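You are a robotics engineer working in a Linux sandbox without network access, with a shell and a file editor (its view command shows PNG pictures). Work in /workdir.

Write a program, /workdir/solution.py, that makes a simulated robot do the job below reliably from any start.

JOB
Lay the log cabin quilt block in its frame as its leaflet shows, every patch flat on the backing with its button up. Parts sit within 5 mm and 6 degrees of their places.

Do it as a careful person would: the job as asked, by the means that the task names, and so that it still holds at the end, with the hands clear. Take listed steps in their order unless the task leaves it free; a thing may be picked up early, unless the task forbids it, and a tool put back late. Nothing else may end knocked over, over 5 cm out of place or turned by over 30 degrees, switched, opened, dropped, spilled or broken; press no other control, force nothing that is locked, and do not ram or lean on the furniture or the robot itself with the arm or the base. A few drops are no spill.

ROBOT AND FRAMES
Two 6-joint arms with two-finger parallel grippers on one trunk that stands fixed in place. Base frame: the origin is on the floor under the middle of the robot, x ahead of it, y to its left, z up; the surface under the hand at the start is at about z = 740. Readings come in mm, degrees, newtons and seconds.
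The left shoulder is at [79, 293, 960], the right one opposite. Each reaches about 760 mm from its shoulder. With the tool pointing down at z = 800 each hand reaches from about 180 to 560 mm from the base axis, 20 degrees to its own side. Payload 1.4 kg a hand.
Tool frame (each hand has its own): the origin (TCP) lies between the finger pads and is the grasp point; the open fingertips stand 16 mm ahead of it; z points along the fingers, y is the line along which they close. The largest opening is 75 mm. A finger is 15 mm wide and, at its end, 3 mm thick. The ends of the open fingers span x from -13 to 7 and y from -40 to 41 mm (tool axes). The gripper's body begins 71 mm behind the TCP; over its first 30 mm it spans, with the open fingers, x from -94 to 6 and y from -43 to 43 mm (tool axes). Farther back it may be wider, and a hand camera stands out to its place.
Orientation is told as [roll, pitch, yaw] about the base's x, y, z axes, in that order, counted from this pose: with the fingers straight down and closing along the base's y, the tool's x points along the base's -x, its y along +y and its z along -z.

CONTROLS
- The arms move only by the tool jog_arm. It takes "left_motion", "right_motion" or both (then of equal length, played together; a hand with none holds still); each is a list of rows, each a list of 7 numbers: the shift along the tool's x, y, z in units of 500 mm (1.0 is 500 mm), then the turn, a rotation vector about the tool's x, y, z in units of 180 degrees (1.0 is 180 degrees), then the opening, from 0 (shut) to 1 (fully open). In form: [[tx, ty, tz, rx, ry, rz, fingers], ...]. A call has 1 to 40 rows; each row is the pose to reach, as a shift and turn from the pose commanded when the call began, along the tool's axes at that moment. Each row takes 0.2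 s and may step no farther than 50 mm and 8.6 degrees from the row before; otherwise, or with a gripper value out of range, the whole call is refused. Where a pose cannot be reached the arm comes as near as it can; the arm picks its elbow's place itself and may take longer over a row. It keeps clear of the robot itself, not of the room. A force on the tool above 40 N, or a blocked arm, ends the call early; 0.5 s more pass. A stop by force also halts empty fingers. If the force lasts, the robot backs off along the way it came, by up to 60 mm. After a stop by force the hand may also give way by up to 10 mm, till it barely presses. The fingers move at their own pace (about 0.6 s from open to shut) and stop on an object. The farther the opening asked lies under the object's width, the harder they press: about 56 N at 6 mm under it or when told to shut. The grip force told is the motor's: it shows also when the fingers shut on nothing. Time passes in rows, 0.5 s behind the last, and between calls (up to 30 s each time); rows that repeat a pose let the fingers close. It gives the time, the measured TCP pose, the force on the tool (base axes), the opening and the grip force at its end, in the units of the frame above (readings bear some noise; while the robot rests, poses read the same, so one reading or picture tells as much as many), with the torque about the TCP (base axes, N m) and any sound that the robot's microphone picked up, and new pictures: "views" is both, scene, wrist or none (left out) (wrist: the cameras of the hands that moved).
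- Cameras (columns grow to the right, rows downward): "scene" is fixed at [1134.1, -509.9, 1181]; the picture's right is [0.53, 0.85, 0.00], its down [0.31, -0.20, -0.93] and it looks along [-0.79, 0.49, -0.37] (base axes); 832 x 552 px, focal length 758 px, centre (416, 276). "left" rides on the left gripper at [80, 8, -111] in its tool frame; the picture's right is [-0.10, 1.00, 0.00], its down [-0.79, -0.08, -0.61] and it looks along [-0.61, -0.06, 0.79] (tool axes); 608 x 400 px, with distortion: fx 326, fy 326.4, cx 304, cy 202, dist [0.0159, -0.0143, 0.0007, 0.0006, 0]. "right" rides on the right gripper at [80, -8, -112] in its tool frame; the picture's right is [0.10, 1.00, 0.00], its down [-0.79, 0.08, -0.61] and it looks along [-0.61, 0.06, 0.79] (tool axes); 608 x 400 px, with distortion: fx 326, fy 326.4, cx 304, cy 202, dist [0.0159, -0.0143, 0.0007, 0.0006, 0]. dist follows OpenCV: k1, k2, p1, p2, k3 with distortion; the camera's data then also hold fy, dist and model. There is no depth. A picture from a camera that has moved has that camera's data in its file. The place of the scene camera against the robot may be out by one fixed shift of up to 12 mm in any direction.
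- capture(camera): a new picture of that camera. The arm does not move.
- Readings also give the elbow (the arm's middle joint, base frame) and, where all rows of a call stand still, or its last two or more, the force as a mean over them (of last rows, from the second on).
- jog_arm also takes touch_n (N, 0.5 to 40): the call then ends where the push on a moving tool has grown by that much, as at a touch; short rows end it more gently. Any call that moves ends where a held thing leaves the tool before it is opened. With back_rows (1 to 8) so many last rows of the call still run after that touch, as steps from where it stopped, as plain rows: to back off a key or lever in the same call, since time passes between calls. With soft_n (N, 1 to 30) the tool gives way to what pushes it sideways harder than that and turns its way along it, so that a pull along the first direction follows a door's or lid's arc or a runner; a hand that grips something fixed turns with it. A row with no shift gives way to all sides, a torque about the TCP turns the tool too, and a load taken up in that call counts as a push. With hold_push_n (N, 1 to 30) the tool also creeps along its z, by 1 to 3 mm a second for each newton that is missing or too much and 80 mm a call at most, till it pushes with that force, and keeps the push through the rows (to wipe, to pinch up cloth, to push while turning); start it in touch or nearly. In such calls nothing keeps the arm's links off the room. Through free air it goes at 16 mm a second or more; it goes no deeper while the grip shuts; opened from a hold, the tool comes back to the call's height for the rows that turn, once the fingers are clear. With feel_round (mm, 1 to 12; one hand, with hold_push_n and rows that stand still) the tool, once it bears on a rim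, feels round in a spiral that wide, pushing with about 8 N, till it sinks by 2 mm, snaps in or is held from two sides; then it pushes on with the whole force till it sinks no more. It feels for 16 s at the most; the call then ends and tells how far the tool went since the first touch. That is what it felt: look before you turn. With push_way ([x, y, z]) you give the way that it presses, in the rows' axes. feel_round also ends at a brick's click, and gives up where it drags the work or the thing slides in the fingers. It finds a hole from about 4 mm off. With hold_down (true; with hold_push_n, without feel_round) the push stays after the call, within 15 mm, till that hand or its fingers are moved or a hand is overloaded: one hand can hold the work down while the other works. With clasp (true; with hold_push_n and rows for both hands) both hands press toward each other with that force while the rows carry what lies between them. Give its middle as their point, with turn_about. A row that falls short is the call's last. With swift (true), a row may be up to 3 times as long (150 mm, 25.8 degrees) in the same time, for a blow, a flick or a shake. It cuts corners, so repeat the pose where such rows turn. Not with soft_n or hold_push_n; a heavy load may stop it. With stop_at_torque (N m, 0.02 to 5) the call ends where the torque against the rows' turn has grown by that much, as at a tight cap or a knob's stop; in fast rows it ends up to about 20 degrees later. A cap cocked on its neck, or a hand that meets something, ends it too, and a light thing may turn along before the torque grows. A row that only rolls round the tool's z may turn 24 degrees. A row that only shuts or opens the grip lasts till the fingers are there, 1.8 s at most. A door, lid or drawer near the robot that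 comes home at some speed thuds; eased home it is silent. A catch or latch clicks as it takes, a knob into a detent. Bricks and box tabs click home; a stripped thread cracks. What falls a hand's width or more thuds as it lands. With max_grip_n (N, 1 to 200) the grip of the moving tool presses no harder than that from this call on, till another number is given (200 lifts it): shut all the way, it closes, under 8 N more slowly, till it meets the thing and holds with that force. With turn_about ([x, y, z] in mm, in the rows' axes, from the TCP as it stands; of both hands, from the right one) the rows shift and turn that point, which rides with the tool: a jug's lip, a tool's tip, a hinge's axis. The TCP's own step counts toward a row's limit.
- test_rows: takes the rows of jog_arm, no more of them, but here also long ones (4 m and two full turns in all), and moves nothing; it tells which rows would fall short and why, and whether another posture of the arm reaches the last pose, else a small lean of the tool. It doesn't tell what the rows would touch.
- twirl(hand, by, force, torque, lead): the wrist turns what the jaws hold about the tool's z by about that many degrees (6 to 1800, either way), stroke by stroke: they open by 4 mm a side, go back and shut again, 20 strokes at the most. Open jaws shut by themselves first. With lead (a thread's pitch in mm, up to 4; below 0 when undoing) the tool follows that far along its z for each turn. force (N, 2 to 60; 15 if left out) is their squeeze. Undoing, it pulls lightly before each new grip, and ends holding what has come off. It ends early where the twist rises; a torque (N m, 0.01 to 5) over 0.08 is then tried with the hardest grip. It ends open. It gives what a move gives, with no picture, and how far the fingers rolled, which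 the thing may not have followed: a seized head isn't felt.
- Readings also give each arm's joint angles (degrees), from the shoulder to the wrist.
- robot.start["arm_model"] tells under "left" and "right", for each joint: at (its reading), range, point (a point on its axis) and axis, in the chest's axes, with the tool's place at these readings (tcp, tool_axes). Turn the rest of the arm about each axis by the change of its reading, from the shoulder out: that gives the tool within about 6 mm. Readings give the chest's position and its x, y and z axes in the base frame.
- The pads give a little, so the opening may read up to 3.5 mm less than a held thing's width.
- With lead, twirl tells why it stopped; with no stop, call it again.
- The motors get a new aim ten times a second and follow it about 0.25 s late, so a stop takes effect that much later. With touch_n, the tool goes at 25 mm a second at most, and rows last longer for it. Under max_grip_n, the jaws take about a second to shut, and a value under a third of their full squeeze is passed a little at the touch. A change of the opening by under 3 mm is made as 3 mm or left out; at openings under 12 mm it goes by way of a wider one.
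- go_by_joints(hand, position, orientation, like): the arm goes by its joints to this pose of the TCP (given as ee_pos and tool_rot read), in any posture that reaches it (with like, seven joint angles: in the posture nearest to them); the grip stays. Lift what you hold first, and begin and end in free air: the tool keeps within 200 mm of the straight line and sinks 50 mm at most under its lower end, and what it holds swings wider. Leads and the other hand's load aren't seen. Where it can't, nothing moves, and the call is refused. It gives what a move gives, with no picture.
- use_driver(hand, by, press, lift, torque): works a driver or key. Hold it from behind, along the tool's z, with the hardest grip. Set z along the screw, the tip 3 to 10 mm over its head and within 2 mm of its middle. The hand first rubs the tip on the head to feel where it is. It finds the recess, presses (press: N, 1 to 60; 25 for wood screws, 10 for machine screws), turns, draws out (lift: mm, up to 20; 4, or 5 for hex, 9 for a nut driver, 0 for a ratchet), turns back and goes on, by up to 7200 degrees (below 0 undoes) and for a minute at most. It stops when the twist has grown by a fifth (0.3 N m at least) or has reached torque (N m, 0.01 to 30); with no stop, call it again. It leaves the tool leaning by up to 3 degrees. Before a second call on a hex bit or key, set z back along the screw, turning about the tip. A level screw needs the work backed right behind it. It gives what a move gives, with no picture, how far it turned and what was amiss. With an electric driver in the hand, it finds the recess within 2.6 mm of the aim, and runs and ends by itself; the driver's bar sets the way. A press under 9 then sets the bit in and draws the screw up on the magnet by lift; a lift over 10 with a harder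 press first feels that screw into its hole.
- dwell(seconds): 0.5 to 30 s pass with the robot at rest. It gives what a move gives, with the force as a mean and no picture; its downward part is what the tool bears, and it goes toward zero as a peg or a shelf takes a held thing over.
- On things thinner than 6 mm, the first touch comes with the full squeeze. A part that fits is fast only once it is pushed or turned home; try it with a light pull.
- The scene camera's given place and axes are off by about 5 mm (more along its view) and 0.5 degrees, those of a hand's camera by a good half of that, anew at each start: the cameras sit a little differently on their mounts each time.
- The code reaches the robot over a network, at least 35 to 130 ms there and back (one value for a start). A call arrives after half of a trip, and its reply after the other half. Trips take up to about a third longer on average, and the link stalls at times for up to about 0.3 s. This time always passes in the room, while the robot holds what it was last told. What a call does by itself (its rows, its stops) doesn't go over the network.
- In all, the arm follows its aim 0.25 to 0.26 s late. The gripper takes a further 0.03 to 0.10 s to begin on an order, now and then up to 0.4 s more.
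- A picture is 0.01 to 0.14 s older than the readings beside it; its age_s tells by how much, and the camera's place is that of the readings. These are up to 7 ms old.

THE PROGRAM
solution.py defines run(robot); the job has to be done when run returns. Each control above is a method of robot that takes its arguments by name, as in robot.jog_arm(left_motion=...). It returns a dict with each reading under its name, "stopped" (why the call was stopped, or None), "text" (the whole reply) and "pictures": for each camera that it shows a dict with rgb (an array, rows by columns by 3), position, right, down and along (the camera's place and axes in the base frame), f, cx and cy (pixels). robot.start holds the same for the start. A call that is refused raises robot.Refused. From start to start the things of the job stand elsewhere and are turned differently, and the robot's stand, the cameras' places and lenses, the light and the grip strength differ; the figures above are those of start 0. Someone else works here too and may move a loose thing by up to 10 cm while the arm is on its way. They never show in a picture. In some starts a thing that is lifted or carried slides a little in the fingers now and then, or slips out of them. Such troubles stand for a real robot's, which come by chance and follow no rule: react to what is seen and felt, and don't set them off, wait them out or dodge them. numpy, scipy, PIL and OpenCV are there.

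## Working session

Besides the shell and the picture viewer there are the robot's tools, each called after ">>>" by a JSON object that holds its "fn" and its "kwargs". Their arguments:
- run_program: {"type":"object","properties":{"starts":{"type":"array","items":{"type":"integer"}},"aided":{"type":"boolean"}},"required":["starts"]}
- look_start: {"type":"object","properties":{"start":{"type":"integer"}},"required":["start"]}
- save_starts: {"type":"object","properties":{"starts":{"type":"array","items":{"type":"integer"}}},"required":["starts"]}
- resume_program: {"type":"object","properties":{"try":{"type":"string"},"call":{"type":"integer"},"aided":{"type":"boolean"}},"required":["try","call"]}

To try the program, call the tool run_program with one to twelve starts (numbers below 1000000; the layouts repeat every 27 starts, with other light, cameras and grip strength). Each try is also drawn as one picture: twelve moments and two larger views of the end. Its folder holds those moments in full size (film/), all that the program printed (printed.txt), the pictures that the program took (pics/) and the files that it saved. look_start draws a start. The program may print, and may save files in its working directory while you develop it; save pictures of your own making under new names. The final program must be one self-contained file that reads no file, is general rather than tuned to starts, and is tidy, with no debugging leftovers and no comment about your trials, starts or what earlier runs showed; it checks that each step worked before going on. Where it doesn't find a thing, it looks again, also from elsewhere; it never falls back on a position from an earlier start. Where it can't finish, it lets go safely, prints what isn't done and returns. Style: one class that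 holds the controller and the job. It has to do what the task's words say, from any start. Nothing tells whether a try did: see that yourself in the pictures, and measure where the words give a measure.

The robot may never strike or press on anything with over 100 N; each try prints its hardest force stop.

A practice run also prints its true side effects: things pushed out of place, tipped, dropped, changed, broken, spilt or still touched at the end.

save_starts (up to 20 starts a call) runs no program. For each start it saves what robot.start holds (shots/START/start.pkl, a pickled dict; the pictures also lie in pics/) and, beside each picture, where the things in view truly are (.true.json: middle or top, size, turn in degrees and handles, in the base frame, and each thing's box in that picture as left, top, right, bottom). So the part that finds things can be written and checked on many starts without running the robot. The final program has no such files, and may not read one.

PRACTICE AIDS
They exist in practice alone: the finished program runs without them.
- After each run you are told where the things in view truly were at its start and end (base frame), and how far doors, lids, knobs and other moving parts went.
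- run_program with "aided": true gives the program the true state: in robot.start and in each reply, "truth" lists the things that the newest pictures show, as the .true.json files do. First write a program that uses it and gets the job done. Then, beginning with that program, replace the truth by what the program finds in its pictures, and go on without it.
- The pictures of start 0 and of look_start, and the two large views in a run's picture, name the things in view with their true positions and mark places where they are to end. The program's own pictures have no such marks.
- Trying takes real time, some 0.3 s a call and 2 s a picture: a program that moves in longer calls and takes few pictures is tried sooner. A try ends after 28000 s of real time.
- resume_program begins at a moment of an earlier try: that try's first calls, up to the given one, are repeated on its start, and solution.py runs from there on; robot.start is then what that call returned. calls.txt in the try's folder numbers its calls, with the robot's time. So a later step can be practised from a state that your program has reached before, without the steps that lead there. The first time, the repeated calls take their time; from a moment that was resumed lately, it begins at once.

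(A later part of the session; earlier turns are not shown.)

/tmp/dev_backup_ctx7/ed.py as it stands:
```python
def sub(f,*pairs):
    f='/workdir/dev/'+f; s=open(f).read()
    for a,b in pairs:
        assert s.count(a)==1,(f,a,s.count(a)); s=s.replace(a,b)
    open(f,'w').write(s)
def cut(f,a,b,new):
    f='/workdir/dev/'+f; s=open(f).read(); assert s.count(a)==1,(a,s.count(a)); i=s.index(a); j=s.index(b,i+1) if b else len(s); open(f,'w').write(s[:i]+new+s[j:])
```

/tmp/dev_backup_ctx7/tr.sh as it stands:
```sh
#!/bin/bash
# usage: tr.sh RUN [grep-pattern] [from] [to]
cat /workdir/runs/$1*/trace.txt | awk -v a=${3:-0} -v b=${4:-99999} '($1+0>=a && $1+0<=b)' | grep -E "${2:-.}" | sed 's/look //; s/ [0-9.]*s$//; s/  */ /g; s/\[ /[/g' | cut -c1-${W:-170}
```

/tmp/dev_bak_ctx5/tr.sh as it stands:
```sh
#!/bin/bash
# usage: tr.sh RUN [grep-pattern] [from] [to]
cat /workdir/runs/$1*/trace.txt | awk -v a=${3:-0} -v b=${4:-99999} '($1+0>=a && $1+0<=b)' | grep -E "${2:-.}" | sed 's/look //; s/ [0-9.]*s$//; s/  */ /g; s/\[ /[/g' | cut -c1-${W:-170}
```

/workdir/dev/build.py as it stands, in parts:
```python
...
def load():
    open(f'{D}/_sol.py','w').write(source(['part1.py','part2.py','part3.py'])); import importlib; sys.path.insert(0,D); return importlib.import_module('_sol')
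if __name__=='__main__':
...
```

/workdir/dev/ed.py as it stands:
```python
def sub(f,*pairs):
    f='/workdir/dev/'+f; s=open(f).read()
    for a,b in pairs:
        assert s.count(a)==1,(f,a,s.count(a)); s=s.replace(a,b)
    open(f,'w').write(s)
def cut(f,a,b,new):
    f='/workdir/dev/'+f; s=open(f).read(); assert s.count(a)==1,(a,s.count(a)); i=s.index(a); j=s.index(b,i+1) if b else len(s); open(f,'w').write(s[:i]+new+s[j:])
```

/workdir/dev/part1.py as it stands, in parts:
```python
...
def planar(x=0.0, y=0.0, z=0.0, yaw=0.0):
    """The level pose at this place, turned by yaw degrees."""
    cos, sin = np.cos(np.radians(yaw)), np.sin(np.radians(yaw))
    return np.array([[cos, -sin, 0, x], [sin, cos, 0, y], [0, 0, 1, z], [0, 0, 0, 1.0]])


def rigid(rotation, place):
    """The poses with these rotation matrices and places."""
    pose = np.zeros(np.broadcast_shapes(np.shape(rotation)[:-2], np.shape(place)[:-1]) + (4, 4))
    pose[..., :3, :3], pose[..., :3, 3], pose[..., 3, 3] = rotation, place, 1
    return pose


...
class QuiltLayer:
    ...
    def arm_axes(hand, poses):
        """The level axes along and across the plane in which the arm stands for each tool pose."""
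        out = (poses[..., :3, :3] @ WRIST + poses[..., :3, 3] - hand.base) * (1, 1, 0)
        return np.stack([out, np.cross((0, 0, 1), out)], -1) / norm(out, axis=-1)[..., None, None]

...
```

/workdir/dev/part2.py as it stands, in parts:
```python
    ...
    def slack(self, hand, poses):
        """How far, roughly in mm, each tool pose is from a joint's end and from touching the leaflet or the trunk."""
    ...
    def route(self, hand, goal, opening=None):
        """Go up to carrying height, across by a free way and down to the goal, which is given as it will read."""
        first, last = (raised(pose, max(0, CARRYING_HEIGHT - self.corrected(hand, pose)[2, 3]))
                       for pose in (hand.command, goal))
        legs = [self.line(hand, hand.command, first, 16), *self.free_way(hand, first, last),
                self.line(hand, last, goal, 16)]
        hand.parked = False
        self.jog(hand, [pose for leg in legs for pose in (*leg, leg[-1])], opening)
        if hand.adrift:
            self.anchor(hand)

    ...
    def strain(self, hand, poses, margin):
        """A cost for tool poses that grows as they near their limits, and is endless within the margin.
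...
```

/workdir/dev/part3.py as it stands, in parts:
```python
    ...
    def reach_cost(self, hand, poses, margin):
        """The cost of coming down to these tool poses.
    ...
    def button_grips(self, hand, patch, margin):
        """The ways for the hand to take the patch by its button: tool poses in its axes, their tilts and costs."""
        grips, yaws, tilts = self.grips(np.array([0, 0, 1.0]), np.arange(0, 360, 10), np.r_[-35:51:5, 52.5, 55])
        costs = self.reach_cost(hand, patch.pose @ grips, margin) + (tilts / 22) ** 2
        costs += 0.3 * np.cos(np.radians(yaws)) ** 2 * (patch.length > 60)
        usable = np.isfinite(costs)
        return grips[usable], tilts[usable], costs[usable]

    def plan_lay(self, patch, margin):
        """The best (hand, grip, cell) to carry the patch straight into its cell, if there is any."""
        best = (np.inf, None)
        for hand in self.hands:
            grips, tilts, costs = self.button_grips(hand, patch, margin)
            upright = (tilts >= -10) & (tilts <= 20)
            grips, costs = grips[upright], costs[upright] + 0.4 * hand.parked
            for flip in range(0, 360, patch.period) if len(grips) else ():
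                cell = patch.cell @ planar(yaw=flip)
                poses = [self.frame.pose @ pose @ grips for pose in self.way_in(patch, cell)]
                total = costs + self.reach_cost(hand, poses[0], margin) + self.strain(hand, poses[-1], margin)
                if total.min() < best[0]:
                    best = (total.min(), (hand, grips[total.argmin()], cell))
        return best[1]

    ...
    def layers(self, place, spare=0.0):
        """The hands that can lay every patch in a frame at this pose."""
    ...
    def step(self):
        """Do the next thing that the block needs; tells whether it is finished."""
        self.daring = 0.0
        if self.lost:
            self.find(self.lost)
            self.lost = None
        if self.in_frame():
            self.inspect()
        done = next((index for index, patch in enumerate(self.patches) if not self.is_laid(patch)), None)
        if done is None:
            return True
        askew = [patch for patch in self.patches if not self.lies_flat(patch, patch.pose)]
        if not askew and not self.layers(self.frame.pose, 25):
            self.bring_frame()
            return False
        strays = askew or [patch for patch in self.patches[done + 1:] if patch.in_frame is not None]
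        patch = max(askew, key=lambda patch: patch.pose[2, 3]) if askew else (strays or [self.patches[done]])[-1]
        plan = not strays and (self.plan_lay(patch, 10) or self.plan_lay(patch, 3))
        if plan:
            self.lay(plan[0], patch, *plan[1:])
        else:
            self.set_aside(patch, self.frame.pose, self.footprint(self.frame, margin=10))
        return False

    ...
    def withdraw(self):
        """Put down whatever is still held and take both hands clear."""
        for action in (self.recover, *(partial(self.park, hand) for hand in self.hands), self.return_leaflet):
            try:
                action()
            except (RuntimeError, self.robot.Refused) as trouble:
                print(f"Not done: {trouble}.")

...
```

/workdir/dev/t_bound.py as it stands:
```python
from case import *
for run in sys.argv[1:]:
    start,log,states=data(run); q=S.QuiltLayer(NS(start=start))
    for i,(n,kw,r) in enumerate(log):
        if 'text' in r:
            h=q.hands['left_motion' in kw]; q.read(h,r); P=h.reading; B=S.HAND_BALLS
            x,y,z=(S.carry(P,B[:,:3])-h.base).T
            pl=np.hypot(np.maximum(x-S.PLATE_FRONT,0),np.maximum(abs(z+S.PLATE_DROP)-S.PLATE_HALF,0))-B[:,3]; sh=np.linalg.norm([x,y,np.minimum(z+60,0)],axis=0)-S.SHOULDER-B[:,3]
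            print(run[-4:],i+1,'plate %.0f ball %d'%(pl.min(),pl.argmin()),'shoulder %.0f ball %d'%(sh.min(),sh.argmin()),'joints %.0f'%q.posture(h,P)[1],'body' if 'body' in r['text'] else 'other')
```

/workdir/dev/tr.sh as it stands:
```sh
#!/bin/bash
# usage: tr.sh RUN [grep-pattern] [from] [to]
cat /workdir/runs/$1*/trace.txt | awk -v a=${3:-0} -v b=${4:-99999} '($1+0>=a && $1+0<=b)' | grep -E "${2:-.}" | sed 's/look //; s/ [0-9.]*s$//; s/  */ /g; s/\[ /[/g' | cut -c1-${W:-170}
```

View /workdir/runs/035_start2040/film.png

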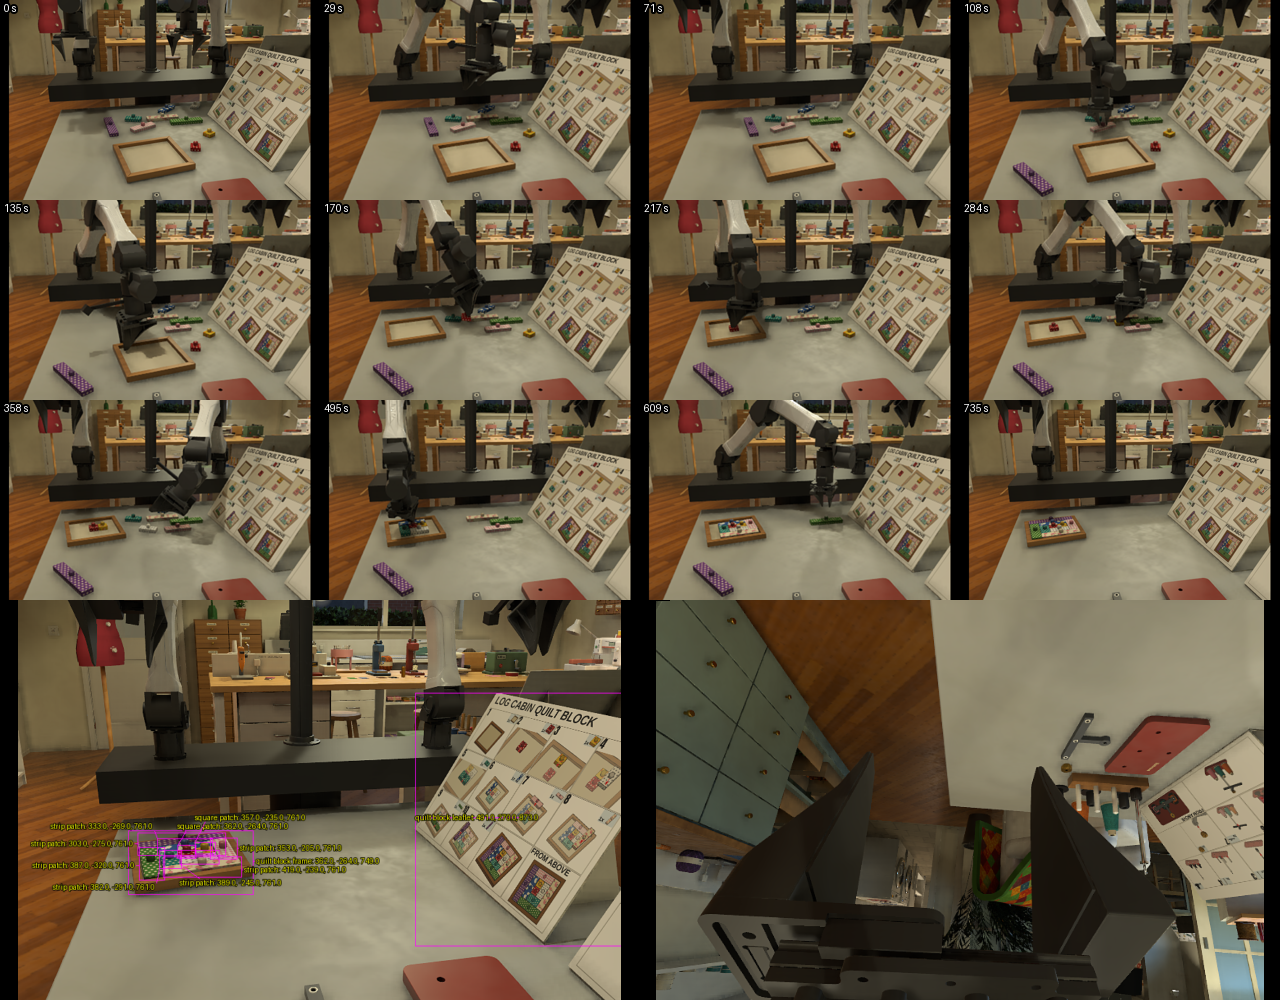

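View /workdir/start0/pics/000_scene.png

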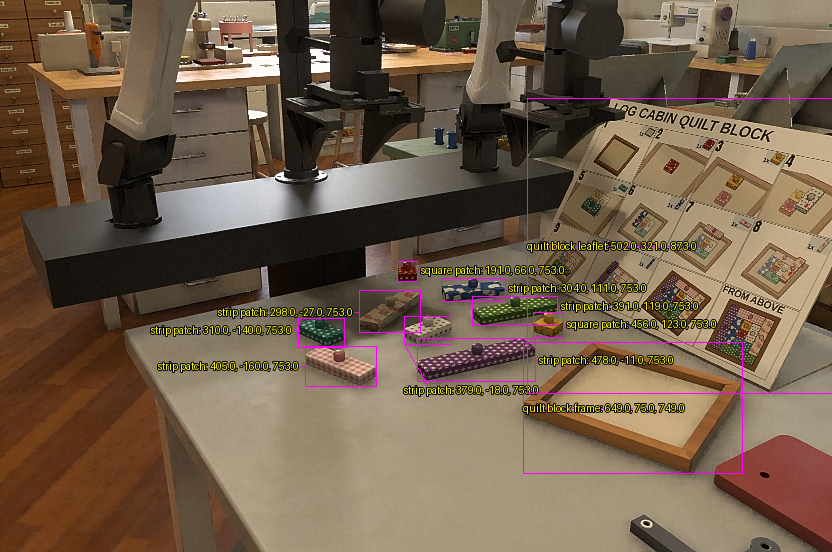

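>>> {"fn": "run_program", "kwargs": {"starts": [3000,3001,3002,3003,3004,3005,3006,3007,3008,3009,3010,3011]}}

```text
start 3000: the program ran to its end; ended at 615 s after 274 calls; force stops 0; side effects: none; picture: runs/036_start3000/film.png
truly, at the start (base frame, mm): quilt block frame middle [645.0, -30.0, 749.0], turned -146.0 degrees; square patch middle [381.0, 4.0, 753.0], turned -107.0 degrees; square patch middle [198.0, 178.0, 753.0], turned 37.0 degrees; strip patch middle [354.0, -247.0, 753.0], turned -40.0 degrees; strip patch middle [267.0, 8.0, 753.0], turned 97.0 degrees; strip patch middle [357.0, 95.0, 753.0], turned -19.0 degrees; strip patch middle [259.0, 111.0, 753.0], turned -176.0 degrees; strip patch middle [456.0, 71.0, 753.0], turned -22.0 degrees; quilt block leaflet middle [423.0, -98.0, 897.0], turned -176.0 degrees
truly, at the end (base frame, mm): quilt block frame middle [465.0, 207.0, 749.0], turned -148.0 degrees; square patch middle [465.0, 207.0, 761.0], turned -58.0 degrees; square patch middle [449.0, 232.0, 761.0], turned -58.0 degrees; strip patch middle [482.0, 236.0, 761.0], turned 32.0 degrees; strip patch middle [493.0, 190.0, 761.0], turned 122.0 degrees; strip patch middle [439.0, 192.0, 761.0], turned 32.0 degrees; strip patch middle [433.0, 258.0, 761.0], turned -58.0 degrees; strip patch middle [507.0, 252.0, 761.0], turned -148.0 degrees; strip patch middle [509.0, 165.0, 761.0], turned -58.0 degrees; strip patch middle [414.0, 175.0, 761.0], turned 32.0 degrees; quilt block leaflet middle [422.0, -126.0, 873.0], turned -173.0 degrees
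The block is laid.
274 calls 738 s

start 3001: the program ran to its end; ended at 653 s after 284 calls; force stops 0; side effects: patch white is still touched; picture: runs/036_start3001/film.png
truly, at the start (base frame, mm): quilt block frame middle [740.0, 128.0, 749.0], turned 69.0 degrees; square patch middle [529.0, -17.0, 753.0], turned 97.0 degrees; square patch middle [362.0, 137.0, 753.0], turned -66.0 degrees; strip patch middle [365.0, 224.0, 753.0], turned 13.0 degrees; strip patch middle [313.0, 59.0, 753.0], turned -10.0 degrees; strip patch middle [473.0, 137.0, 753.0], turned -7.0 degrees; strip patch middle [724.0, -93.0, 753.0], turned 58.0 degrees; strip patch middle [433.0, 17.0, 753.0], turned 97.0 degrees; strip patch middle [377.0, -154.0, 753.0], turned -6.0 degrees; strip patch middle [539.0, 136.0, 753.0], turned 176.0 degrees; quilt block leaflet middle [595.0, 374.0, 873.0], turned 0.0 degrees
truly, at the end (base frame, mm): quilt block frame middle [495.0, -125.0, 749.0], turned 72.0 degrees; square patch middle [496.0, -125.0, 761.0], turned 72.0 degrees; square patch middle [468.0, -115.0, 761.0], turned 72.0 degrees; strip patch middle [364.0, 341.0, 1064.0], turned -35.0 degrees; strip patch middle [313.0, 59.0, 753.0], turned -10.0 degrees; strip patch middle [473.0, 137.0, 753.0], turned -7.0 degrees; strip patch middle [369.0, 55.0, 753.0], turned 148.0 degrees; strip patch middle [402.0, 36.0, 753.0], turned 149.0 degrees; strip patch middle [327.0, -105.0, 753.0], turned -32.0 degrees; strip patch middle [289.0, 191.0, 753.0], turned 177.0 degrees; quilt block leaflet middle [595.0, 374.0, 873.0], turned 0.0 degrees
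Trying again: the left arm fell short (out of reach).
Trying again: the left arm fell short (out of reach).
Trying again: the left arm fell short (out of reach).
Trying again: the left arm fell short (out of reach).
Trying again: the left arm fell short (out of reach).
Trying again: the left arm fell short (out of reach).
Trying again: the left arm fell short (out of reach).
Not done: the left arm fell short (out of reach). Not in place when last seen: white patch, teal patch, blue patch, pink patch, cream patch, green patch, purple patch.
Not done: the left arm fell short (out of reach).
284 calls 610 s

start 3002: the program ran to its end; ended at 716 s after 315 calls; force stops 0; side effects: none; picture: runs/036_start3002/film.png
truly, at the start (base frame, mm): quilt block frame middle [707.0, 114.0, 749.0], turned 12.0 degrees; square patch middle [433.0, -54.0, 753.0], turned 101.0 degrees; square patch middle [266.0, 216.0, 753.0], turned -173.0 degrees; strip patch middle [344.0, -64.0, 753.0], turned -57.0 degrees; strip patch middle [264.0, 80.0, 753.0], turned -175.0 degrees; strip patch middle [364.0, 197.0, 753.0], turned 66.0 degrees; strip patch middle [303.0, -149.0, 753.0], turned 122.0 degrees; strip patch middle [363.0, 63.0, 753.0], turned 5.0 degrees; strip patch middle [556.0, -95.0, 753.0], turned 50.0 degrees; strip patch middle [513.0, 103.0, 753.0], turned 135.0 degrees; quilt block leaflet middle [496.0, 376.0, 873.0], turned -2.0 degrees
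truly, at the end (base frame, mm): quilt block frame middle [452.0, -59.0, 749.0], turned 43.0 degrees; square patch middle [452.0, -59.0, 761.0], turned -47.0 degrees; square patch middle [432.0, -38.0, 761.0], turned -47.0 degrees; strip patch middle [463.0, -28.0, 761.0], turned 43.0 degrees; strip patch middle [483.0, -71.0, 761.0], turned 133.0 degrees; strip patch middle [430.0, -79.0, 761.0], turned -137.0 degrees; strip patch middle [411.0, -15.0, 761.0], turned 133.0 degrees; strip patch middle [485.0, -7.0, 761.0], turned 43.0 degrees; strip patch middle [504.0, -92.0, 761.0], turned -47.0 degrees; strip patch middle [408.0, -100.0, 761.0], turned -136.0 degrees; quilt block leaflet middle [496.0, 376.0, 873.0], turned -2.0 degrees
The block is laid.
315 calls 709 s

start 3003: the program ran to its end; ended at 754 s after 327 calls; force stops 0; side effects: none; picture: runs/036_start3003/film.png
truly, at the start (base frame, mm): quilt block frame middle [679.0, 65.0, 749.0], turned -160.0 degrees; square patch middle [522.0, -67.0, 753.0], turned 65.0 degrees; square patch middle [436.0, -77.0, 753.0], turned -70.0 degrees; strip patch middle [338.0, -82.0, 753.0], turned -36.0 degrees; strip patch middle [506.0, -153.0, 753.0], turned 16.0 degrees; strip patch middle [342.0, 113.0, 753.0], turned -4.0 degrees; strip patch middle [255.0, 147.0, 753.0], turned 53.0 degrees; strip patch middle [405.0, 12.0, 753.0], turned -102.0 degrees; strip patch middle [450.0, 141.0, 753.0], turned 2.0 degrees; strip patch middle [518.0, 117.0, 753.0], turned 9.0 degrees; quilt block leaflet middle [574.0, 328.0, 873.0], turned -1.0 degrees
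truly, at the end (base frame, mm): quilt block frame middle [416.0, -214.0, 749.0], turned -161.0 degrees; square patch middle [416.0, -214.0, 761.0], turned -161.0 degrees; square patch middle [406.0, -186.0, 761.0], turned -161.0 degrees; strip patch middle [439.0, -190.0, 761.0], turned -161.0 degrees; strip patch middle [440.0, -237.0, 761.0], turned 109.0 degrees; strip patch middle [388.0, -223.0, 761.0], turned -161.0 degrees; strip patch middle [397.0, -157.0, 761.0], turned -71.0 degrees; strip patch middle [468.0, -180.0, 761.0], turned -162.0 degrees; strip patch middle [450.0, -266.0, 761.0], turned 109.0 degrees; strip patch middle [359.0, -233.0, 761.0], turned -161.0 degrees; quilt block leaflet middle [574.0, 328.0, 873.0], turned -1.0 degrees
The block is laid.
327 calls 719 s

start 3004: the program ran to its end; ended at 640 s after 275 calls; force stops 0; side effects: none; picture: runs/036_start3004/film.png
truly, at the start (base frame, mm): quilt block frame middle [690.0, -59.0, 749.0], turned 177.0 degrees; square patch middle [546.0, -64.0, 753.0], turned 144.0 degrees; square patch middle [297.0, -189.0, 753.0], turned 166.0 degrees; strip patch middle [427.0, -37.0, 753.0], turned -113.0 degrees; strip patch middle [375.0, 89.0, 753.0], turned 173.0 degrees; strip patch middle [295.0, 66.0, 753.0], turned -15.0 degrees; strip patch middle [395.0, -297.0, 753.0], turned -71.0 degrees; strip patch middle [538.0, -176.0, 753.0], turned -152.0 degrees; strip patch middle [453.0, 78.0, 753.0], turned -2.0 degrees; strip patch middle [528.0, 49.0, 753.0], turned -3.0 degrees; quilt block leaflet middle [560.0, 258.0, 873.0], turned 1.0 degrees
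truly, at the end (base frame, mm): quilt block frame middle [450.0, -118.0, 749.0], turned 176.0 degrees; square patch middle [449.0, -118.0, 761.0], turned 86.0 degrees; square patch middle [420.0, -116.0, 761.0], turned 176.0 degrees; strip patch middle [437.0, -87.0, 761.0], turned -94.0 degrees; strip patch middle [480.0, -105.0, 761.0], turned -4.0 degrees; strip patch middle [447.0, -147.0, 761.0], turned 86.0 degrees; strip patch middle [390.0, -113.0, 761.0], turned -4.0 degrees; strip patch middle [439.0, -57.0, 761.0], turned 86.0 degrees; strip patch middle [510.0, -107.0, 761.0], turned -4.0 degrees; strip patch middle [445.0, -178.0, 761.0], turned -94.0 degrees; quilt block leaflet middle [560.0, 258.0, 873.0], turned 1.0 degrees
Trying again: the red patch slipped from the fingers.
The block is laid.
275 calls 635 s

start 3005: the program ran to its end; ended at 581 s after 244 calls; force stops 0; side effects: none; picture: runs/036_start3005/film.png
truly, at the start (base frame, mm): quilt block frame middle [624.0, 65.0, 749.0], turned 14.0 degrees; square patch middle [190.0, -106.0, 753.0], turned 161.0 degrees; square patch middle [232.0, 254.0, 753.0], turned 109.0 degrees; strip patch middle [234.0, -204.0, 753.0], turned 135.0 degrees; strip patch middle [224.0, 70.0, 753.0], turned 80.0 degrees; strip patch middle [568.0, -145.0, 753.0], turned -64.0 degrees; strip patch middle [305.0, 153.0, 753.0], turned -10.0 degrees; strip patch middle [347.0, 12.0, 753.0], turned 7.0 degrees; strip patch middle [416.0, -225.0, 753.0], turned 103.0 degrees; strip patch middle [430.0, 77.0, 753.0], turned 24.0 degrees; quilt block leaflet middle [575.0, 293.0, 873.0], turned 0.0 degrees
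truly, at the end (base frame, mm): quilt block frame middle [376.0, -77.0, 749.0], turned 16.0 degrees; square patch middle [376.0, -76.0, 761.0], turned 16.0 degrees; square patch middle [368.0, -48.0, 761.0], turned -164.0 degrees; strip patch middle [401.0, -54.0, 761.0], turned -164.0 degrees; strip patch middle [399.0, -100.0, 761.0], turned 106.0 degrees; strip patch middle [348.0, -83.0, 761.0], turned -164.0 degrees; strip patch middle [361.0, -18.0, 761.0], turned -74.0 degrees; strip patch middle [430.0, -45.0, 761.0], turned 15.0 degrees; strip patch middle [407.0, -129.0, 761.0], turned 105.0 degrees; strip patch middle [318.0, -92.0, 761.0], turned -164.0 degrees; quilt block leaflet middle [575.0, 293.0, 873.0], turned 0.0 degrees
The block is laid.
244 calls 601 s

start 3006: the program ran to its end; ended at 722 s after 324 calls; force stops 0; side effects: none; picture: runs/036_start3006/film.png
truly, at the start (base frame, mm): quilt block frame middle [677.0, 82.0, 749.0], turned -94.0 degrees; square patch middle [293.0, 72.0, 753.0], turned -171.0 degrees; square patch middle [364.0, 110.0, 753.0], turned 5.0 degrees; strip patch middle [522.0, 202.0, 753.0], turned -71.0 degrees; strip patch middle [306.0, 228.0, 753.0], turned 6.0 degrees; strip patch middle [259.0, 334.0, 753.0], turned -131.0 degrees; strip patch middle [634.0, -159.0, 753.0], turned 98.0 degrees; strip patch middle [368.0, -17.0, 753.0], turned 0.0 degrees; strip patch middle [479.0, 4.0, 753.0], turned -129.0 degrees; strip patch middle [383.0, -135.0, 753.0], turned 69.0 degrees; quilt block leaflet middle [529.0, 381.0, 873.0], turned 0.0 degrees
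truly, at the end (base frame, mm): quilt block frame middle [425.0, 46.0, 749.0], turned -93.0 degrees; square patch middle [426.0, 46.0, 761.0], turned -93.0 degrees; square patch middle [428.0, 76.0, 761.0], turned 87.0 degrees; strip patch middle [456.0, 59.0, 761.0], turned -3.0 degrees; strip patch middle [439.0, 16.0, 761.0], turned -93.0 degrees; strip patch middle [396.0, 48.0, 761.0], turned -3.0 degrees; strip patch middle [430.0, 106.0, 761.0], turned -93.0 degrees; strip patch middle [487.0, 58.0, 761.0], turned 177.0 degrees; strip patch middle [437.0, -14.0, 761.0], turned -93.0 degrees; strip patch middle [366.0, 48.0, 761.0], turned 177.0 degrees; quilt block leaflet middle [529.0, 381.0, 873.0], turned 0.0 degrees
The block is laid.
324 calls 718 s

start 3007: the program ran to its end; ended at 664 s after 293 calls; force stops 0; side effects: none; picture: runs/036_start3007/film.png
truly, at the start (base frame, mm): quilt block frame middle [639.0, 107.0, 749.0], turned 90.0 degrees; square patch middle [431.0, 225.0, 753.0], turned 130.0 degrees; square patch middle [439.0, -154.0, 753.0], turned -95.0 degrees; strip patch middle [391.0, 105.0, 753.0], turned 10.0 degrees; strip patch middle [280.0, 128.0, 753.0], turned -25.0 degrees; strip patch middle [303.0, -146.0, 753.0], turned 172.0 degrees; strip patch middle [556.0, -79.0, 753.0], turned 67.0 degrees; strip patch middle [310.0, 3.0, 753.0], turned -128.0 degrees; strip patch middle [237.0, 328.0, 753.0], turned -171.0 degrees; strip patch middle [459.0, 73.0, 753.0], turned -166.0 degrees; quilt block leaflet middle [532.0, 373.0, 873.0], turned 0.0 degrees
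truly, at the end (base frame, mm): quilt block frame middle [352.0, 66.0, 749.0], turned 90.0 degrees; square patch middle [352.0, 67.0, 761.0], turned 90.0 degrees; square patch middle [352.0, 96.0, 761.0], turned -90.0 degrees; strip patch middle [382.0, 82.0, 761.0], turned 0.0 degrees; strip patch middle [367.0, 37.0, 761.0], turned 90.0 degrees; strip patch middle [322.0, 67.0, 761.0], turned -180.0 degrees; strip patch middle [352.0, 127.0, 761.0], turned 90.0 degrees; strip patch middle [412.0, 82.0, 761.0], turned 0.0 degrees; strip patch middle [367.0, 7.0, 761.0], turned -90.0 degrees; strip patch middle [292.0, 66.0, 761.0], turned 0.0 degrees; quilt block leaflet middle [532.0, 373.0, 873.0], turned 0.0 degrees
The block is laid.
293 calls 643 s

start 3008: the program ran to its end; ended at 630 s after 270 calls; force stops 0; side effects: none; picture: runs/036_start3008/film.png
truly, at the start (base frame, mm): quilt block frame middle [709.0, -20.0, 749.0], turned 111.0 degrees; square patch middle [683.0, 152.0, 753.0], turned 153.0 degrees; square patch middle [304.0, -172.0, 753.0], turned -132.0 degrees; strip patch middle [344.0, -33.0, 753.0], turned -127.0 degrees; strip patch middle [416.0, -187.0, 753.0], turned 89.0 degrees; strip patch middle [325.0, 62.0, 753.0], turned 65.0 degrees; strip patch middle [515.0, 19.0, 753.0], turned -64.0 degrees; strip patch middle [428.0, 3.0, 753.0], turned -3.0 degrees; strip patch middle [319.0, 197.0, 753.0], turned -33.0 degrees; strip patch middle [472.0, 113.0, 753.0], turned -96.0 degrees; quilt block leaflet middle [629.0, 294.0, 873.0], turned 3.0 degrees
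truly, at the end (base frame, mm): quilt block frame middle [448.0, -195.0, 749.0], turned 124.0 degrees; square patch middle [448.0, -195.0, 761.0], turned -56.0 degrees; square patch middle [431.0, -170.0, 761.0], turned 124.0 degrees; strip patch middle [464.0, -166.0, 761.0], turned -146.0 degrees; strip patch middle [477.0, -211.0, 761.0], turned 124.0 degrees; strip patch middle [423.0, -211.0, 761.0], turned 34.0 degrees; strip patch middle [415.0, -145.0, 761.0], turned -56.0 degrees; strip patch middle [489.0, -148.0, 761.0], turned 34.0 degrees; strip patch middle [494.0, -235.0, 761.0], turned -56.0 degrees; strip patch middle [398.0, -228.0, 761.0], turned -146.0 degrees; quilt block leaflet middle [629.0, 294.0, 873.0], turned 3.0 degrees
The block is laid.
270 calls 647 s

start 3009: the program ran to its end; ended at 610 s after 268 calls; force stops 0; side effects: none; picture: runs/036_start3009/film.png
truly, at the start (base frame, mm): quilt block frame middle [640.0, -143.0, 749.0], turned 2.0 degrees; square patch middle [304.0, -153.0, 753.0], turned -69.0 degrees; square patch middle [270.0, 113.0, 753.0], turned 171.0 degrees; strip patch middle [478.0, -217.0, 753.0], turned -98.0 degrees; strip patch middle [332.0, 44.0, 753.0], turned -110.0 degrees; strip patch middle [434.0, 59.0, 753.0], turned -110.0 degrees; strip patch middle [441.0, -72.0, 753.0], turned 4.0 degrees; strip patch middle [286.0, -89.0, 753.0], turned -101.0 degrees; strip patch middle [666.0, 45.0, 753.0], turned -34.0 degrees; strip patch middle [535.0, 63.0, 753.0], turned 8.0 degrees; quilt block leaflet middle [552.0, 274.0, 873.0], turned 0.0 degrees
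truly, at the end (base frame, mm): quilt block frame middle [464.0, -275.0, 749.0], turned 2.0 degrees; square patch middle [465.0, -274.0, 761.0], turned -179.0 degrees; square patch middle [464.0, -245.0, 761.0], turned -179.0 degrees; strip patch middle [494.0, -258.0, 761.0], turned -179.0 degrees; strip patch middle [480.0, -303.0, 761.0], turned 92.0 degrees; strip patch middle [435.0, -274.0, 761.0], turned 1.0 degrees; strip patch middle [464.0, -214.0, 761.0], turned 92.0 degrees; strip patch middle [524.0, -257.0, 761.0], turned -179.0 degrees; strip patch middle [482.0, -333.0, 761.0], turned -88.0 degrees; strip patch middle [405.0, -276.0, 761.0], turned -179.0 degrees; quilt block leaflet middle [552.0, 274.0, 873.0], turned 0.0 degrees
The block is laid.
268 calls 627 s

start 3010: the program ran to its end; ended at 601 s after 264 calls; force stops 0; side effects: none; picture: runs/036_start3010/film.png
truly, at the start (base frame, mm): quilt block frame middle [665.0, -5.0, 749.0], turned -15.0 degrees; square patch middle [503.0, -195.0, 753.0], turned 141.0 degrees; square patch middle [419.0, -100.0, 753.0], turned 65.0 degrees; strip patch middle [636.0, -190.0, 753.0], turned 116.0 degrees; strip patch middle [338.0, 173.0, 753.0], turned -174.0 degrees; strip patch middle [289.0, -9.0, 753.0], turned 167.0 degrees; strip patch middle [284.0, -178.0, 753.0], turned 59.0 degrees; strip patch middle [270.0, 206.0, 753.0], turned -176.0 degrees; strip patch middle [417.0, 18.0, 753.0], turned -31.0 degrees; strip patch middle [502.0, -10.0, 753.0], turned 5.0 degrees; quilt block leaflet middle [594.0, 271.0, 873.0], turned -1.0 degrees
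truly, at the end (base frame, mm): quilt block frame middle [492.0, -251.0, 749.0], turned -15.0 degrees; square patch middle [492.0, -251.0, 761.0], turned 75.0 degrees; square patch middle [463.0, -243.0, 761.0], turned -105.0 degrees; strip patch middle [485.0, -219.0, 761.0], turned -105.0 degrees; strip patch middle [524.0, -244.0, 761.0], turned 165.0 degrees; strip patch middle [484.0, -279.0, 761.0], turned -105.0 degrees; strip patch middle [434.0, -235.0, 761.0], turned -15.0 degrees; strip patch middle [492.0, -189.0, 761.0], turned 75.0 degrees; strip patch middle [554.0, -252.0, 761.0], turned -15.0 degrees; strip patch middle [476.0, -308.0, 761.0], turned 75.0 degrees; quilt block leaflet middle [594.0, 271.0, 873.0], turned -1.0 degrees
Trying again: the pink patch was not where expected.
The block is laid.
264 calls 612 s

start 3011: the program ran to its end; ended at 685 s after 319 calls; force stops 0; side effects: none; picture: runs/036_start3011/film.png
truly, at the start (base frame, mm): quilt block frame middle [747.0, -150.0, 749.0], turned -63.0 degrees; square patch middle [531.0, -172.0, 753.0], turned -15.0 degrees; square patch middle [423.0, -121.0, 753.0], turned -49.0 degrees; strip patch middle [309.0, -32.0, 753.0], turned -104.0 degrees; strip patch middle [495.0, -265.0, 753.0], turned -21.0 degrees; strip patch middle [399.0, -29.0, 753.0], turned -4.0 degrees; strip patch middle [365.0, -250.0, 753.0], turned -27.0 degrees; strip patch middle [625.0, -349.0, 753.0], turned 82.0 degrees; strip patch middle [513.0, -76.0, 753.0], turned -6.0 degrees; strip patch middle [574.0, -45.0, 753.0], turned -2.0 degrees
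truly, at the end (base frame, mm): quilt block frame middle [448.0, -325.0, 749.0], turned -61.0 degrees; square patch middle [448.0, -325.0, 761.0], turned 119.0 degrees; square patch middle [434.0, -299.0, 761.0], turned -61.0 degrees; strip patch middle [467.0, -298.0, 761.0], turned -151.0 degrees; strip patch middle [475.0, -344.0, 761.0], turned 119.0 degrees; strip patch middle [422.0, -339.0, 761.0], turned 29.0 degrees; strip patch middle [420.0, -272.0, 761.0], turned -62.0 degrees; strip patch middle [493.0, -282.0, 761.0], turned 28.0 degrees; strip patch middle [490.0, -370.0, 761.0], turned -61.0 degrees; strip patch middle [395.0, -353.0, 761.0], turned 29.0 degrees; quilt block leaflet middle [657.0, 158.0, 873.0], turned 3.0 degrees
Trying again: the cream patch is out of this grip's reach.
Trying again: the frame is out of this grip's reach.
The block is laid.
319 calls 669 s
```

```bash
cd /workdir/dev; ./tr.sh 036_start3001 '.' 235 | cut -c1-200; cat t_stop.py; python t_stop.py 036_start3001 | cut -c1-330; python t_bound.py 036_start3001
```

```text
235 RECOVER
236 RECOVER
240 l [366 201 824] e[-1.4 3.1 4.7] op12.8 wh,bl,pu held[2.9 -0.8 18.2] 
246 r [434 -188 888] e[4.2 -0.9 -0.3] op75.0 re,ye,gr,fr frame[496.3 -120.9] 74.2
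246 block re[0.2 -0.4 0.7] ye[1. -1.3 -0.2] 
246 LAY white patch left tilt 20 yaw -10
249 l [369 228 828] e[1.4 3.6 2.8] op22.9 wh,pu white patch@[12.8 -10.2 75.3]
251 l [364 215 788] e[2.2 3.8 2.7] op22.9 wh white patch@[9. -2.4 34.5]
255 l [360 229 825] e[1.2 3.7 2.6] op12.8 wh,pu held[4.4 -1.7 18.8] 
257 l [490 -80 815] e[-6.2 4.3 5. ] op12.8 wh,fr held[5. -1.9 17.9] cell[29.5 18.1 35. -1. -2.5 -0. ]
258 FAIL RuntimeError: the left arm fell short (out of reach) ['lay', 'lay', 'align', 'settle', 'jog']
258 RECOVER
261 l [362 224 823] e[-6.2 4.3 5. ] op12.8 wh held[5.2 -1.4 17.2] 
267 r [449 -141 880] e[3.6 -1.1 -0. ] op75.0 re,ye,cr,fr frame[494.8 -123.1] 74.1
267 block re[0.5 -0.8 0.9] ye[1.8 -1.4 0.5] 
267 LAY white patch left tilt 20 yaw 130
270 l [356 203 829] e[-1.4 3.8 4.7] op22.9 wh,bl white patch@[12.9 -5.3 75.9]
272 l [367 209 785] e[-1.9 3.7 4.6] op22.9 wh white patch@[7.7 -0.2 31.3]
276 l [356 205 825] e[-2.4 3.7 4.7] op12.8 wh,bl held[4.3 -1. 17.2] 
279 l [490 -81 816] e[-3.5 4.3 4.9] op12.8 wh,fr held[4.5 -0.9 16.9] cell[27.7 10. 37.7 -2. 0. 1.2]
280 FAIL RuntimeError: the left arm fell short (out of reach) ['lay', 'lay', 'align', 'settle', 'jog']
280 RECOVER
from case import *
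import re
start,log,states=data(sys.argv[1])
for i,(n,kw,r) in enumerate(log):
    if 'text' in r:
        h='left' if 'left_motion' in kw else 'right'; t=r['text']; m=[l for l in t.split('\n') if 'reach' in l or 'stop' in l]
        print(i+1,h[0],len(kw[h+'_motion']),r[h+'_ee_pos'],r[h+'_tool_rot'],'J',[round(x) for x in r[h+'_joint angles']],'F',r[h+'_wrist_force'],' '.join(m)[:170])
167 l 24 [494.1, -90.0, 822.5] [-2.2, -24.9, -55.5] J [41, 77, 0, 17, 62, 82, -14] F [-0.5, 0.6, -1.0] left hand out of reach, approached as far as the arm can: row 2 (row 2: the arm can't take that pose from this posture; short by 4.0 mm and 0.0 degrees)
190 l 24 [491.1, -93.4, 819.9] [-2.0, -24.2, -45.6] J [42, 76, 0, 21, 59, 86, -4] F [-3.4, 3.7, 0.4] left hand out of reach, approached as far as the arm can: row 3 (row 3: the arm can't take that pose from this posture; short by 10.0 mm and 0.0 degrees)
212 l 24 [487.3, -82.7, 823.7] [-4.6, -20.8, -24.0] J [41, 78, 0, 16, 66, 92, 16] F [-0.3, 1.5, 0.7] left hand out of reach, approached as far as the arm can: row 1 (row 1: the arm can't take that pose from this posture; short by 7.0 mm and 1.0 degrees)
234 l 24 [492.7, -101.6, 809.3] [-4.9, -24.5, -34.8] J [42, 78, 0, 18, 59, 88, 6] F [-0.6, 0.7, 0.1] left hand out of reach, approached as far as the arm can: row 5 (row 5: the arm is stretched; short by 4.0 mm and 0.0 degrees)
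235 l 23 [489.7, -99.9, 810.8] [-4.8, -23.8, -34.8] J [42, 78, 0, 18, 60, 88, 6] F [0.9, -0.3, -1.4] left hand out of reach, approached as far as the arm can: row 2 (row 2: the arm can't take that pose from this posture; short by 13.0 mm and 0.0 degrees)
236 l 32 [488.8, -99.4, 823.9] [-4.8, -24.1, -34.8] J [42, 77, 0, 18, 61, 88, 6] F [0.6, -0.2, -0.7] left hand out of reach, approached as far as the arm can: row 2 (row 2: the arm can't take that pose from this posture; short by 12.0 mm and 0.0 degrees)
258 l 24 [490.6, -80.6, 824.3] [-4.3, -21.3, -24.7] J [41, 77, 0, 17, 64, 92, 15] F [-1.6, 0.3, -0.2] left hand out of reach, approached as far as the arm can: row 1 (row 1: the arm can't take that pose from this posture; short by 8.0 mm and 1.0 degrees)
280 l 24 [492.6, -93.3, 816.1] [-1.1, -25.5, -64.7] J [41, 79, 0, 15, 63, 79, -22] F [-0.3, 1.3, 0.1] left hand out of reach, approached as far as the arm can: row 3 (row 3: the arm can't take that pose from this posture; short by 5.0 mm and 0.0 degrees)
281 l 23 [489.7, -92.2, 819.4] [-1.5, -25.1, -64.7] J [41, 78, 0, 15, 64, 79, -22] F [0.5, -0.8, -1.3] left hand out of reach, approached as far as the arm can: row 2 (row 2: the arm can't take that pose from this posture; short by 10.0 mm and 0.0 degrees)
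3001 167 plate 236 ball 11 shoulder 377 ball 11 joints -3 other
3001 190 plate 215 ball 11 shoulder 373 ball 11 joints -2 other
3001 212 plate 191 ball 11 shoulder 371 ball 11 joints -3 other
3001 234 plate 203 ball 11 shoulder 379 ball 11 joints -3 other
3001 235 plate 201 ball 11 shoulder 376 ball 11 joints -3 other
3001 236 plate 201 ball 11 shoulder 375 ball 11 joints -3 other
3001 258 plate 194 ball 11 shoulder 371 ball 11 joints -3 other
3001 280 plate 250 ball 11 shoulder 385 ball 11 joints -3 other
3001 281 plate 248 ball 11 shoulder 383 ball 11 joints -3 other
```

```bash
cd /workdir/dev && ./tr.sh 036_start3001 '.' 0 234 | grep -vE "^[0-9]+ [lr] \[" | cut -c1-200 | head -60;  ./tr.sh 036_start3001 '.' 140 192 | cut -c1-200
```

```text
22 MAP [('fr', 739, 141, 71), ('re', 530, -16, -171), ('ye', 358, 128, 28), ('wh', 356, 214, 107), ('te', 313, 47, 83), ('bl', 471, 128, 86), ('pi', 730, -84, 149), ('cr'
22 PLACE [480. -150.] 71.34039466815243
22 ASIDE green patch
37 ASIDE cream patch
52 ASIDE red patch
69 ASIDE purple patch
83 ASIDE pink patch
114 LAY red patch right tilt 0 yaw 130
127 PRESS 1
133 block re[0.3 0.1 0. ] 
133 LAY yellow patch right tilt 5 yaw -40
148 PRESS 1
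154 block re[0.6 -0.6 0.9] ye[2. -1.3 0.2] 
154 LAY white patch left tilt 20 yaw 140
167 FAIL RuntimeError: the left arm fell short (out of reach) ['lay', 'lay', 'align', 'settle', 'jog']
167 RECOVER
177 block re[0.6 -0.5 0.7] ye[1.3 -1.4 -0.4] 
177 LAY white patch left tilt 20 yaw 150
190 FAIL RuntimeError: the left arm fell short (out of reach) ['lay', 'lay', 'align', 'settle', 'jog']
190 RECOVER
200 block re[0.4 -0.6 1.1] ye[1.6 -1.3 0.7] 
200 LAY white patch left tilt 20 yaw -10
212 FAIL RuntimeError: the left arm fell short (out of reach) ['lay', 'lay', 'align', 'settle', 'jog']
212 RECOVER
221 block re[0.4 -0.4 0.8] ye[1.8 -1. 0.5] 
221 LAY white patch left tilt 20 yaw 160
234 FAIL RuntimeError: the left arm fell short (out of reach) ['lay', 'lay', 'align', 'settle', 'jog']
234 RECOVER
142 r [358 143 825] e[-3.1 -0.9 0.5] op12.8 ye,wh,te,pi,cr held[-0.8 -1.3 17.7] 
145 r [468 -116 831] e[3.1 -1. 0.5] op12.8 ye,fr held[-0.4 -1.1 17.8] cell[-1.1 -2.8 52.5 -0.6 0.1 0.4]
147 r [462 -115 798] e[2.8 -1. 0.6] op12.8 ye,fr held[-0.5 -1.1 17.8] cell[-1.2 3.2 19.1 -0.2 0.1 0.2]
148 PRESS 1
150 r [467 -114 782] e[3.1 -1. 0.6] op12.8 ye,fr held[-0.8 -1.1 17.9] cell[1.3 -0.2 2.8 -0.4 -0.2 0.7]
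154 r [438 -139 877] e[3.7 -1.3 0.3] op75.0 re,ye,cr,fr frame[496.1 -123.1] 74.1
154 block re[0.6 -0.6 0.9] ye[2. -1.3 0.2] 
154 LAY white patch left tilt 20 yaw 140
157 l [355 221 826] e[-1.6 3.5 4.5] op24.2 wh white patch@[20.8 -12.3 70.4]
159 l [366 218 786] e[-1.3 3.4 4.2] op24.2 wh white patch@[9.9 -0.9 31.6]
163 l [357 211 825] e[-2.3 3.4 4.6] op12.8 wh,bl held[5.9 -0.9 16.9] 
166 l [492 -83 816] e[-5.7 4.2 4.5] op12.8 wh,fr held[6.2 -0.8 16.5] cell[27.5 10.2 37.2 -1.4 0.2 2. ]
167 FAIL RuntimeError: the left arm fell short (out of reach) ['lay', 'lay', 'align', 'settle', 'jog']
167 RECOVER
171 l [363 209 823] e[-3.1 3.8 4.4] op12.8 wh,bl held[6. -0.9 16.7] 
177 r [436 -188 889] e[4.5 -1. 0. ] op75.0 re,ye,gr,fr frame[496.1 -122. ] 74.1
177 block re[0.6 -0.5 0.7] ye[1.3 -1.4 -0.4] 
177 LAY white patch left tilt 20 yaw 150
180 l [365 207 827] e[-1.8 3.4 4.7] op22.7 wh,bl white patch@[14.9 0.1 73.2]
182 l [366 216 787] e[-1.4 3.2 4.7] op22.7 wh,bl white patch@[8. -1. 32.9]
186 l [360 210 826] e[-2.1 3.2 4.8] op13.0 wh,bl held[4.3 -1.1 18. ] 
189 l [492 -81 821] e[-3.8 3.6 4.9] op13.0 wh,fr held[3.9 -1.3 18.7] cell[32.3 8.6 40.6 -0.7 0.5 0.6]
190 FAIL RuntimeError: the left arm fell short (out of reach) ['lay', 'lay', 'align', 'settle', 'jog']
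190 RECOVER
```

```bash
cd /workdir/dev && python - <<'E'
from ed import *
sub('part3.py',
('''        """The best (hand, grip, cell) to carry the patch straight into its cell, if there is any."""
        best = (np.inf, None)
        for hand in self.hands:
            grips, tilts, costs = self.button_grips(hand, patch, margin)
''','''        """The best (hand, grip, cell) to carry the patch straight into its cell, if there is any.

        Each hand finds the frame a little elsewhere, so one that is far from it needs reach to spare.
        """
        best = (np.inf, None)
        for hand in self.hands:
            spare = margin + 35 * (hand not in self.layers(self.frame.pose, 25))
            grips, tilts, costs = self.button_grips(hand, patch, margin)
'''),
("self.reach_cost(hand, poses[0], margin) + self.strain(hand, poses[-1], margin)","self.reach_cost(hand, poses[0], spare) + self.strain(hand, poses[-1], spare)"),
("        plan = not strays and (self.plan_lay(patch, 10) or self.plan_lay(patch, 3))\n",
 "        caution = 8 * self.failures\n        plan = not strays and (self.plan_lay(patch, caution + 10) or self.plan_lay(patch, caution + 3))\n"),
('''        for action in (self.recover, *(partial(self.park, hand) for hand in self.hands), self.return_leaflet):
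''','''        for action in [self.recover] * 3 + [partial(self.park, hand) for hand in self.hands] + [self.return_leaflet]:
'''))
sub('part2.py',
('''                       for pose in (hand.command, goal))
''','''                       for pose in (hand.command, goal))
        # A hand at its limit rises at a slant, toward its shoulder or away from the trunk.
        firsts = np.array([planar(*shift) @ first for shift in ((0, 0), -20 * self.arm_axes(hand, first)[:, 0], (20, 0))])
        first = firsts[np.minimum(self.slack(hand, firsts), 3).argmax()]
'''))
E
grep -n "in self.layers\|hand in layers\|not in self.hands\| in seen\| in wanted" part?.py; python - <<'E'
from types import SimpleNamespace as R
import numpy as np
a=R(name='right',x=np.zeros(3)); b=R(name='left',x=np.zeros(3))
print(a in [b,a], a in [b])
E
```

```text
part2.py:127:        block, rim = self.track_frame(view, free, any(thing is frame or thing.in_frame is not None for thing in wanted))
part2.py:130:                item = self.follow_patch(view, patch, free, block, patch in wanted)
part2.py:131:                if patch in wanted and not item:
part2.py:145:        if len(wanted) == 1 and wanted[0] is not frame and wanted[0] not in seen:
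part2.py:324:        seen = self.observe(self.snapshot(hand), [thing for thing in wanted if thing is not hand.load])
part2.py:325:        return all(thing in seen for thing in wanted)
part3.py:110:            spare = margin + 35 * (hand not in self.layers(self.frame.pose, 25))
part3.py:134:                reach = min(abs(norm(point - hand.base[:2]) - 380) for hand in layers)
part3.py:201:            moves = sum(patch.name in blocking or not any(handy[hand.name, patch.name] for hand in layers)
part3.py:203:            reach = min(norm(place[:2, 3] - hand.base[:2]) for hand in layers)
True False
```

```bash
cd /workdir/dev && python - <<'E'
from ed import *
sub('part2.py',
('''        firsts = np.array([planar(*shift) @ first for shift in ((0, 0), -20 * self.arm_axes(hand, first)[:, 0], (20, 0))])
''','''        shifts = np.array([(0, 0, 0), -20 * self.arm_axes(hand, first)[:, 0], (20, 0, 0)])
        firsts = rigid(first[:3, :3], first[:3, 3] + shifts)
'''))
E
nproc; free -g | head -2; cat t_off.py | head -40; cat t_cover.py | head -30; grep -n "def truth" -A6 vis.py
```

```text
2
               total        used        free      shared  buff/cache   available
Mem:               3           0           2           0           0           3
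from case import *
import re,os
allr=[]
for d in sorted(glob.glob('/workdir/runs/03[12]_*')):
    if not os.path.exists(d+'/trace.txt'): continue
    L=open(d+'/trace.txt').read().split('\n'); states=pickle.load(open(d+'/states.pkl','rb')); R=[]
    ns=sorted(states)
    for i,l in enumerate(L):
        if 'PRESS' in l and 'cell[' in L[i-1]:
            c=np.array(re.search(r'cell\[([^]]*)\]',L[i-1]).group(1).split(),float)
            if c[2]<14: continue
            n=int(l.split()[0]); st,name,w=pickle.loads(states[n]); h=[h for h in st['hands'] if h.name==name][0]
            A=S.QuiltLayer.arm_axes(h,h.command); o=(h.reading-h.command)[:3,3]; r=S.untwist(h.reading@np.linalg.inv(h.command))[3:]
            m=ns[ns.index(n)+1]; st2=pickle.loads(states[m])[0]; h2=[x for x in st2['hands'] if x.name==name][0]; o2=(h2.reading-h2.command)[:3,3]
            R.append((*(o@A),o[2],*(r@A),r[2],*(o2@A),np.linalg.norm(h.command[:2,3]-h.base[:2]),h.side))
    R=np.array(R); allr.append(R)
    print(d[-4:],len(R),'out %.1f+-%.1f across %.1f+-%.1f max %.1f  z %.1f roll %.2f+-%.2f  r %.0f'%(R[:,0].mean(),R[:,0].std(),R[:,1].mean(),R[:,1].std(),abs(R[:,1]).max(),R[:,2].mean(),R[:,3].mean(),R[:,3].std(),R[:,8].mean()))
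R=np.vstack([r[:12] for r in allr]); print('corr across/roll',np.polyfit(R[:,3],R[:,1],1),np.corrcoef(R[:,3],R[:,1])[0,1],'after press vs before',np.polyfit(R[:,1],R[:,7],1),np.corrcoef(R[:,1],R[:,7])[0,1])
import sys; sys.path.insert(0,'dev')
from t_plan import *
def good(q,hand,pose,patch,pic):
    hand.reading=pose; hand.opening=75.; v=q.make_view(pic,hand)
    P=S.carry(patch.pose,S.lattice(patch.half,S.WIDTH/2,5)); seen=q.sample(v,P)[1]>0
    C=v.camera[:3,3]; L=P[...,None,:]+np.linspace(0,1,40)[:,None]*(C-P[...,None,:])
    blocked=((L[...,0]<hand.base[0]+S.PLATE_FRONT)&(abs(L[...,2]-hand.base[2]+S.PLATE_DROP)<S.PLATE_HALF)).any(-1)
    if q.leaflet is not None: blocked|=(q.leaflet_distance(L)<=0)[...,2:].any(-1)&(q.leaflet_distance(P)>0)
    ok=seen&~blocked; n=ok.shape[1]
    return ok.mean()>0.7 and ok[:,n//2-1:n//2+1].all() and q.overlooks(v,patch.pose,380,1.1)
def one(s):
    q=world(s); poses=[]; out=[]
    q.travel=lambda h,g,o=None: poses.append((h,g))
    for pt in S.SURVEY: q.view_from(q.nearest_hand(pt),pt,270)
    n=len(poses)
    for turn in (40,-40):
        for pt in SW:
            for h in sorted(q.hands,key=lambda h:np.linalg.norm(h.base[:2]-pt)):
                if q.view_from(h,pt,230,turn): break
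    for p in q.patches:
        g=[good(q,h,pose,p,q.robot.start['pictures'][h.name]) for h,pose in poses]
        if sum(g[:n])==0: out.append(f'{p.name[:2]}{p.pose[:2,3].round().astype(int).tolist()} {sum(g[:n])}/{sum(g[n:])}@{(g[n:]+[True]).index(True)}')
    return s,n,len(poses)-n,out
SW=[(x, y) for x in (230, 370, 510, 650) for y in (-260, -90, 80, 250)]
if __name__=='__main__':
    from multiprocessing import Pool
    with Pool(2) as P:
        for r in P.imap(one,[s for s in range(40) if s%27!=3]):
            if r[3] or r[1]<9: print(*r)
25:def truth(s):
26-    seen={}
27-    for c in ('scene','left','right'):
28-        for x in json.load(open(f'shots/{s}/pics/000_{c}.true.json'))['things']: seen[(x['name'],tuple(x['centre']))]=x
29-    return list(seen.values())
```

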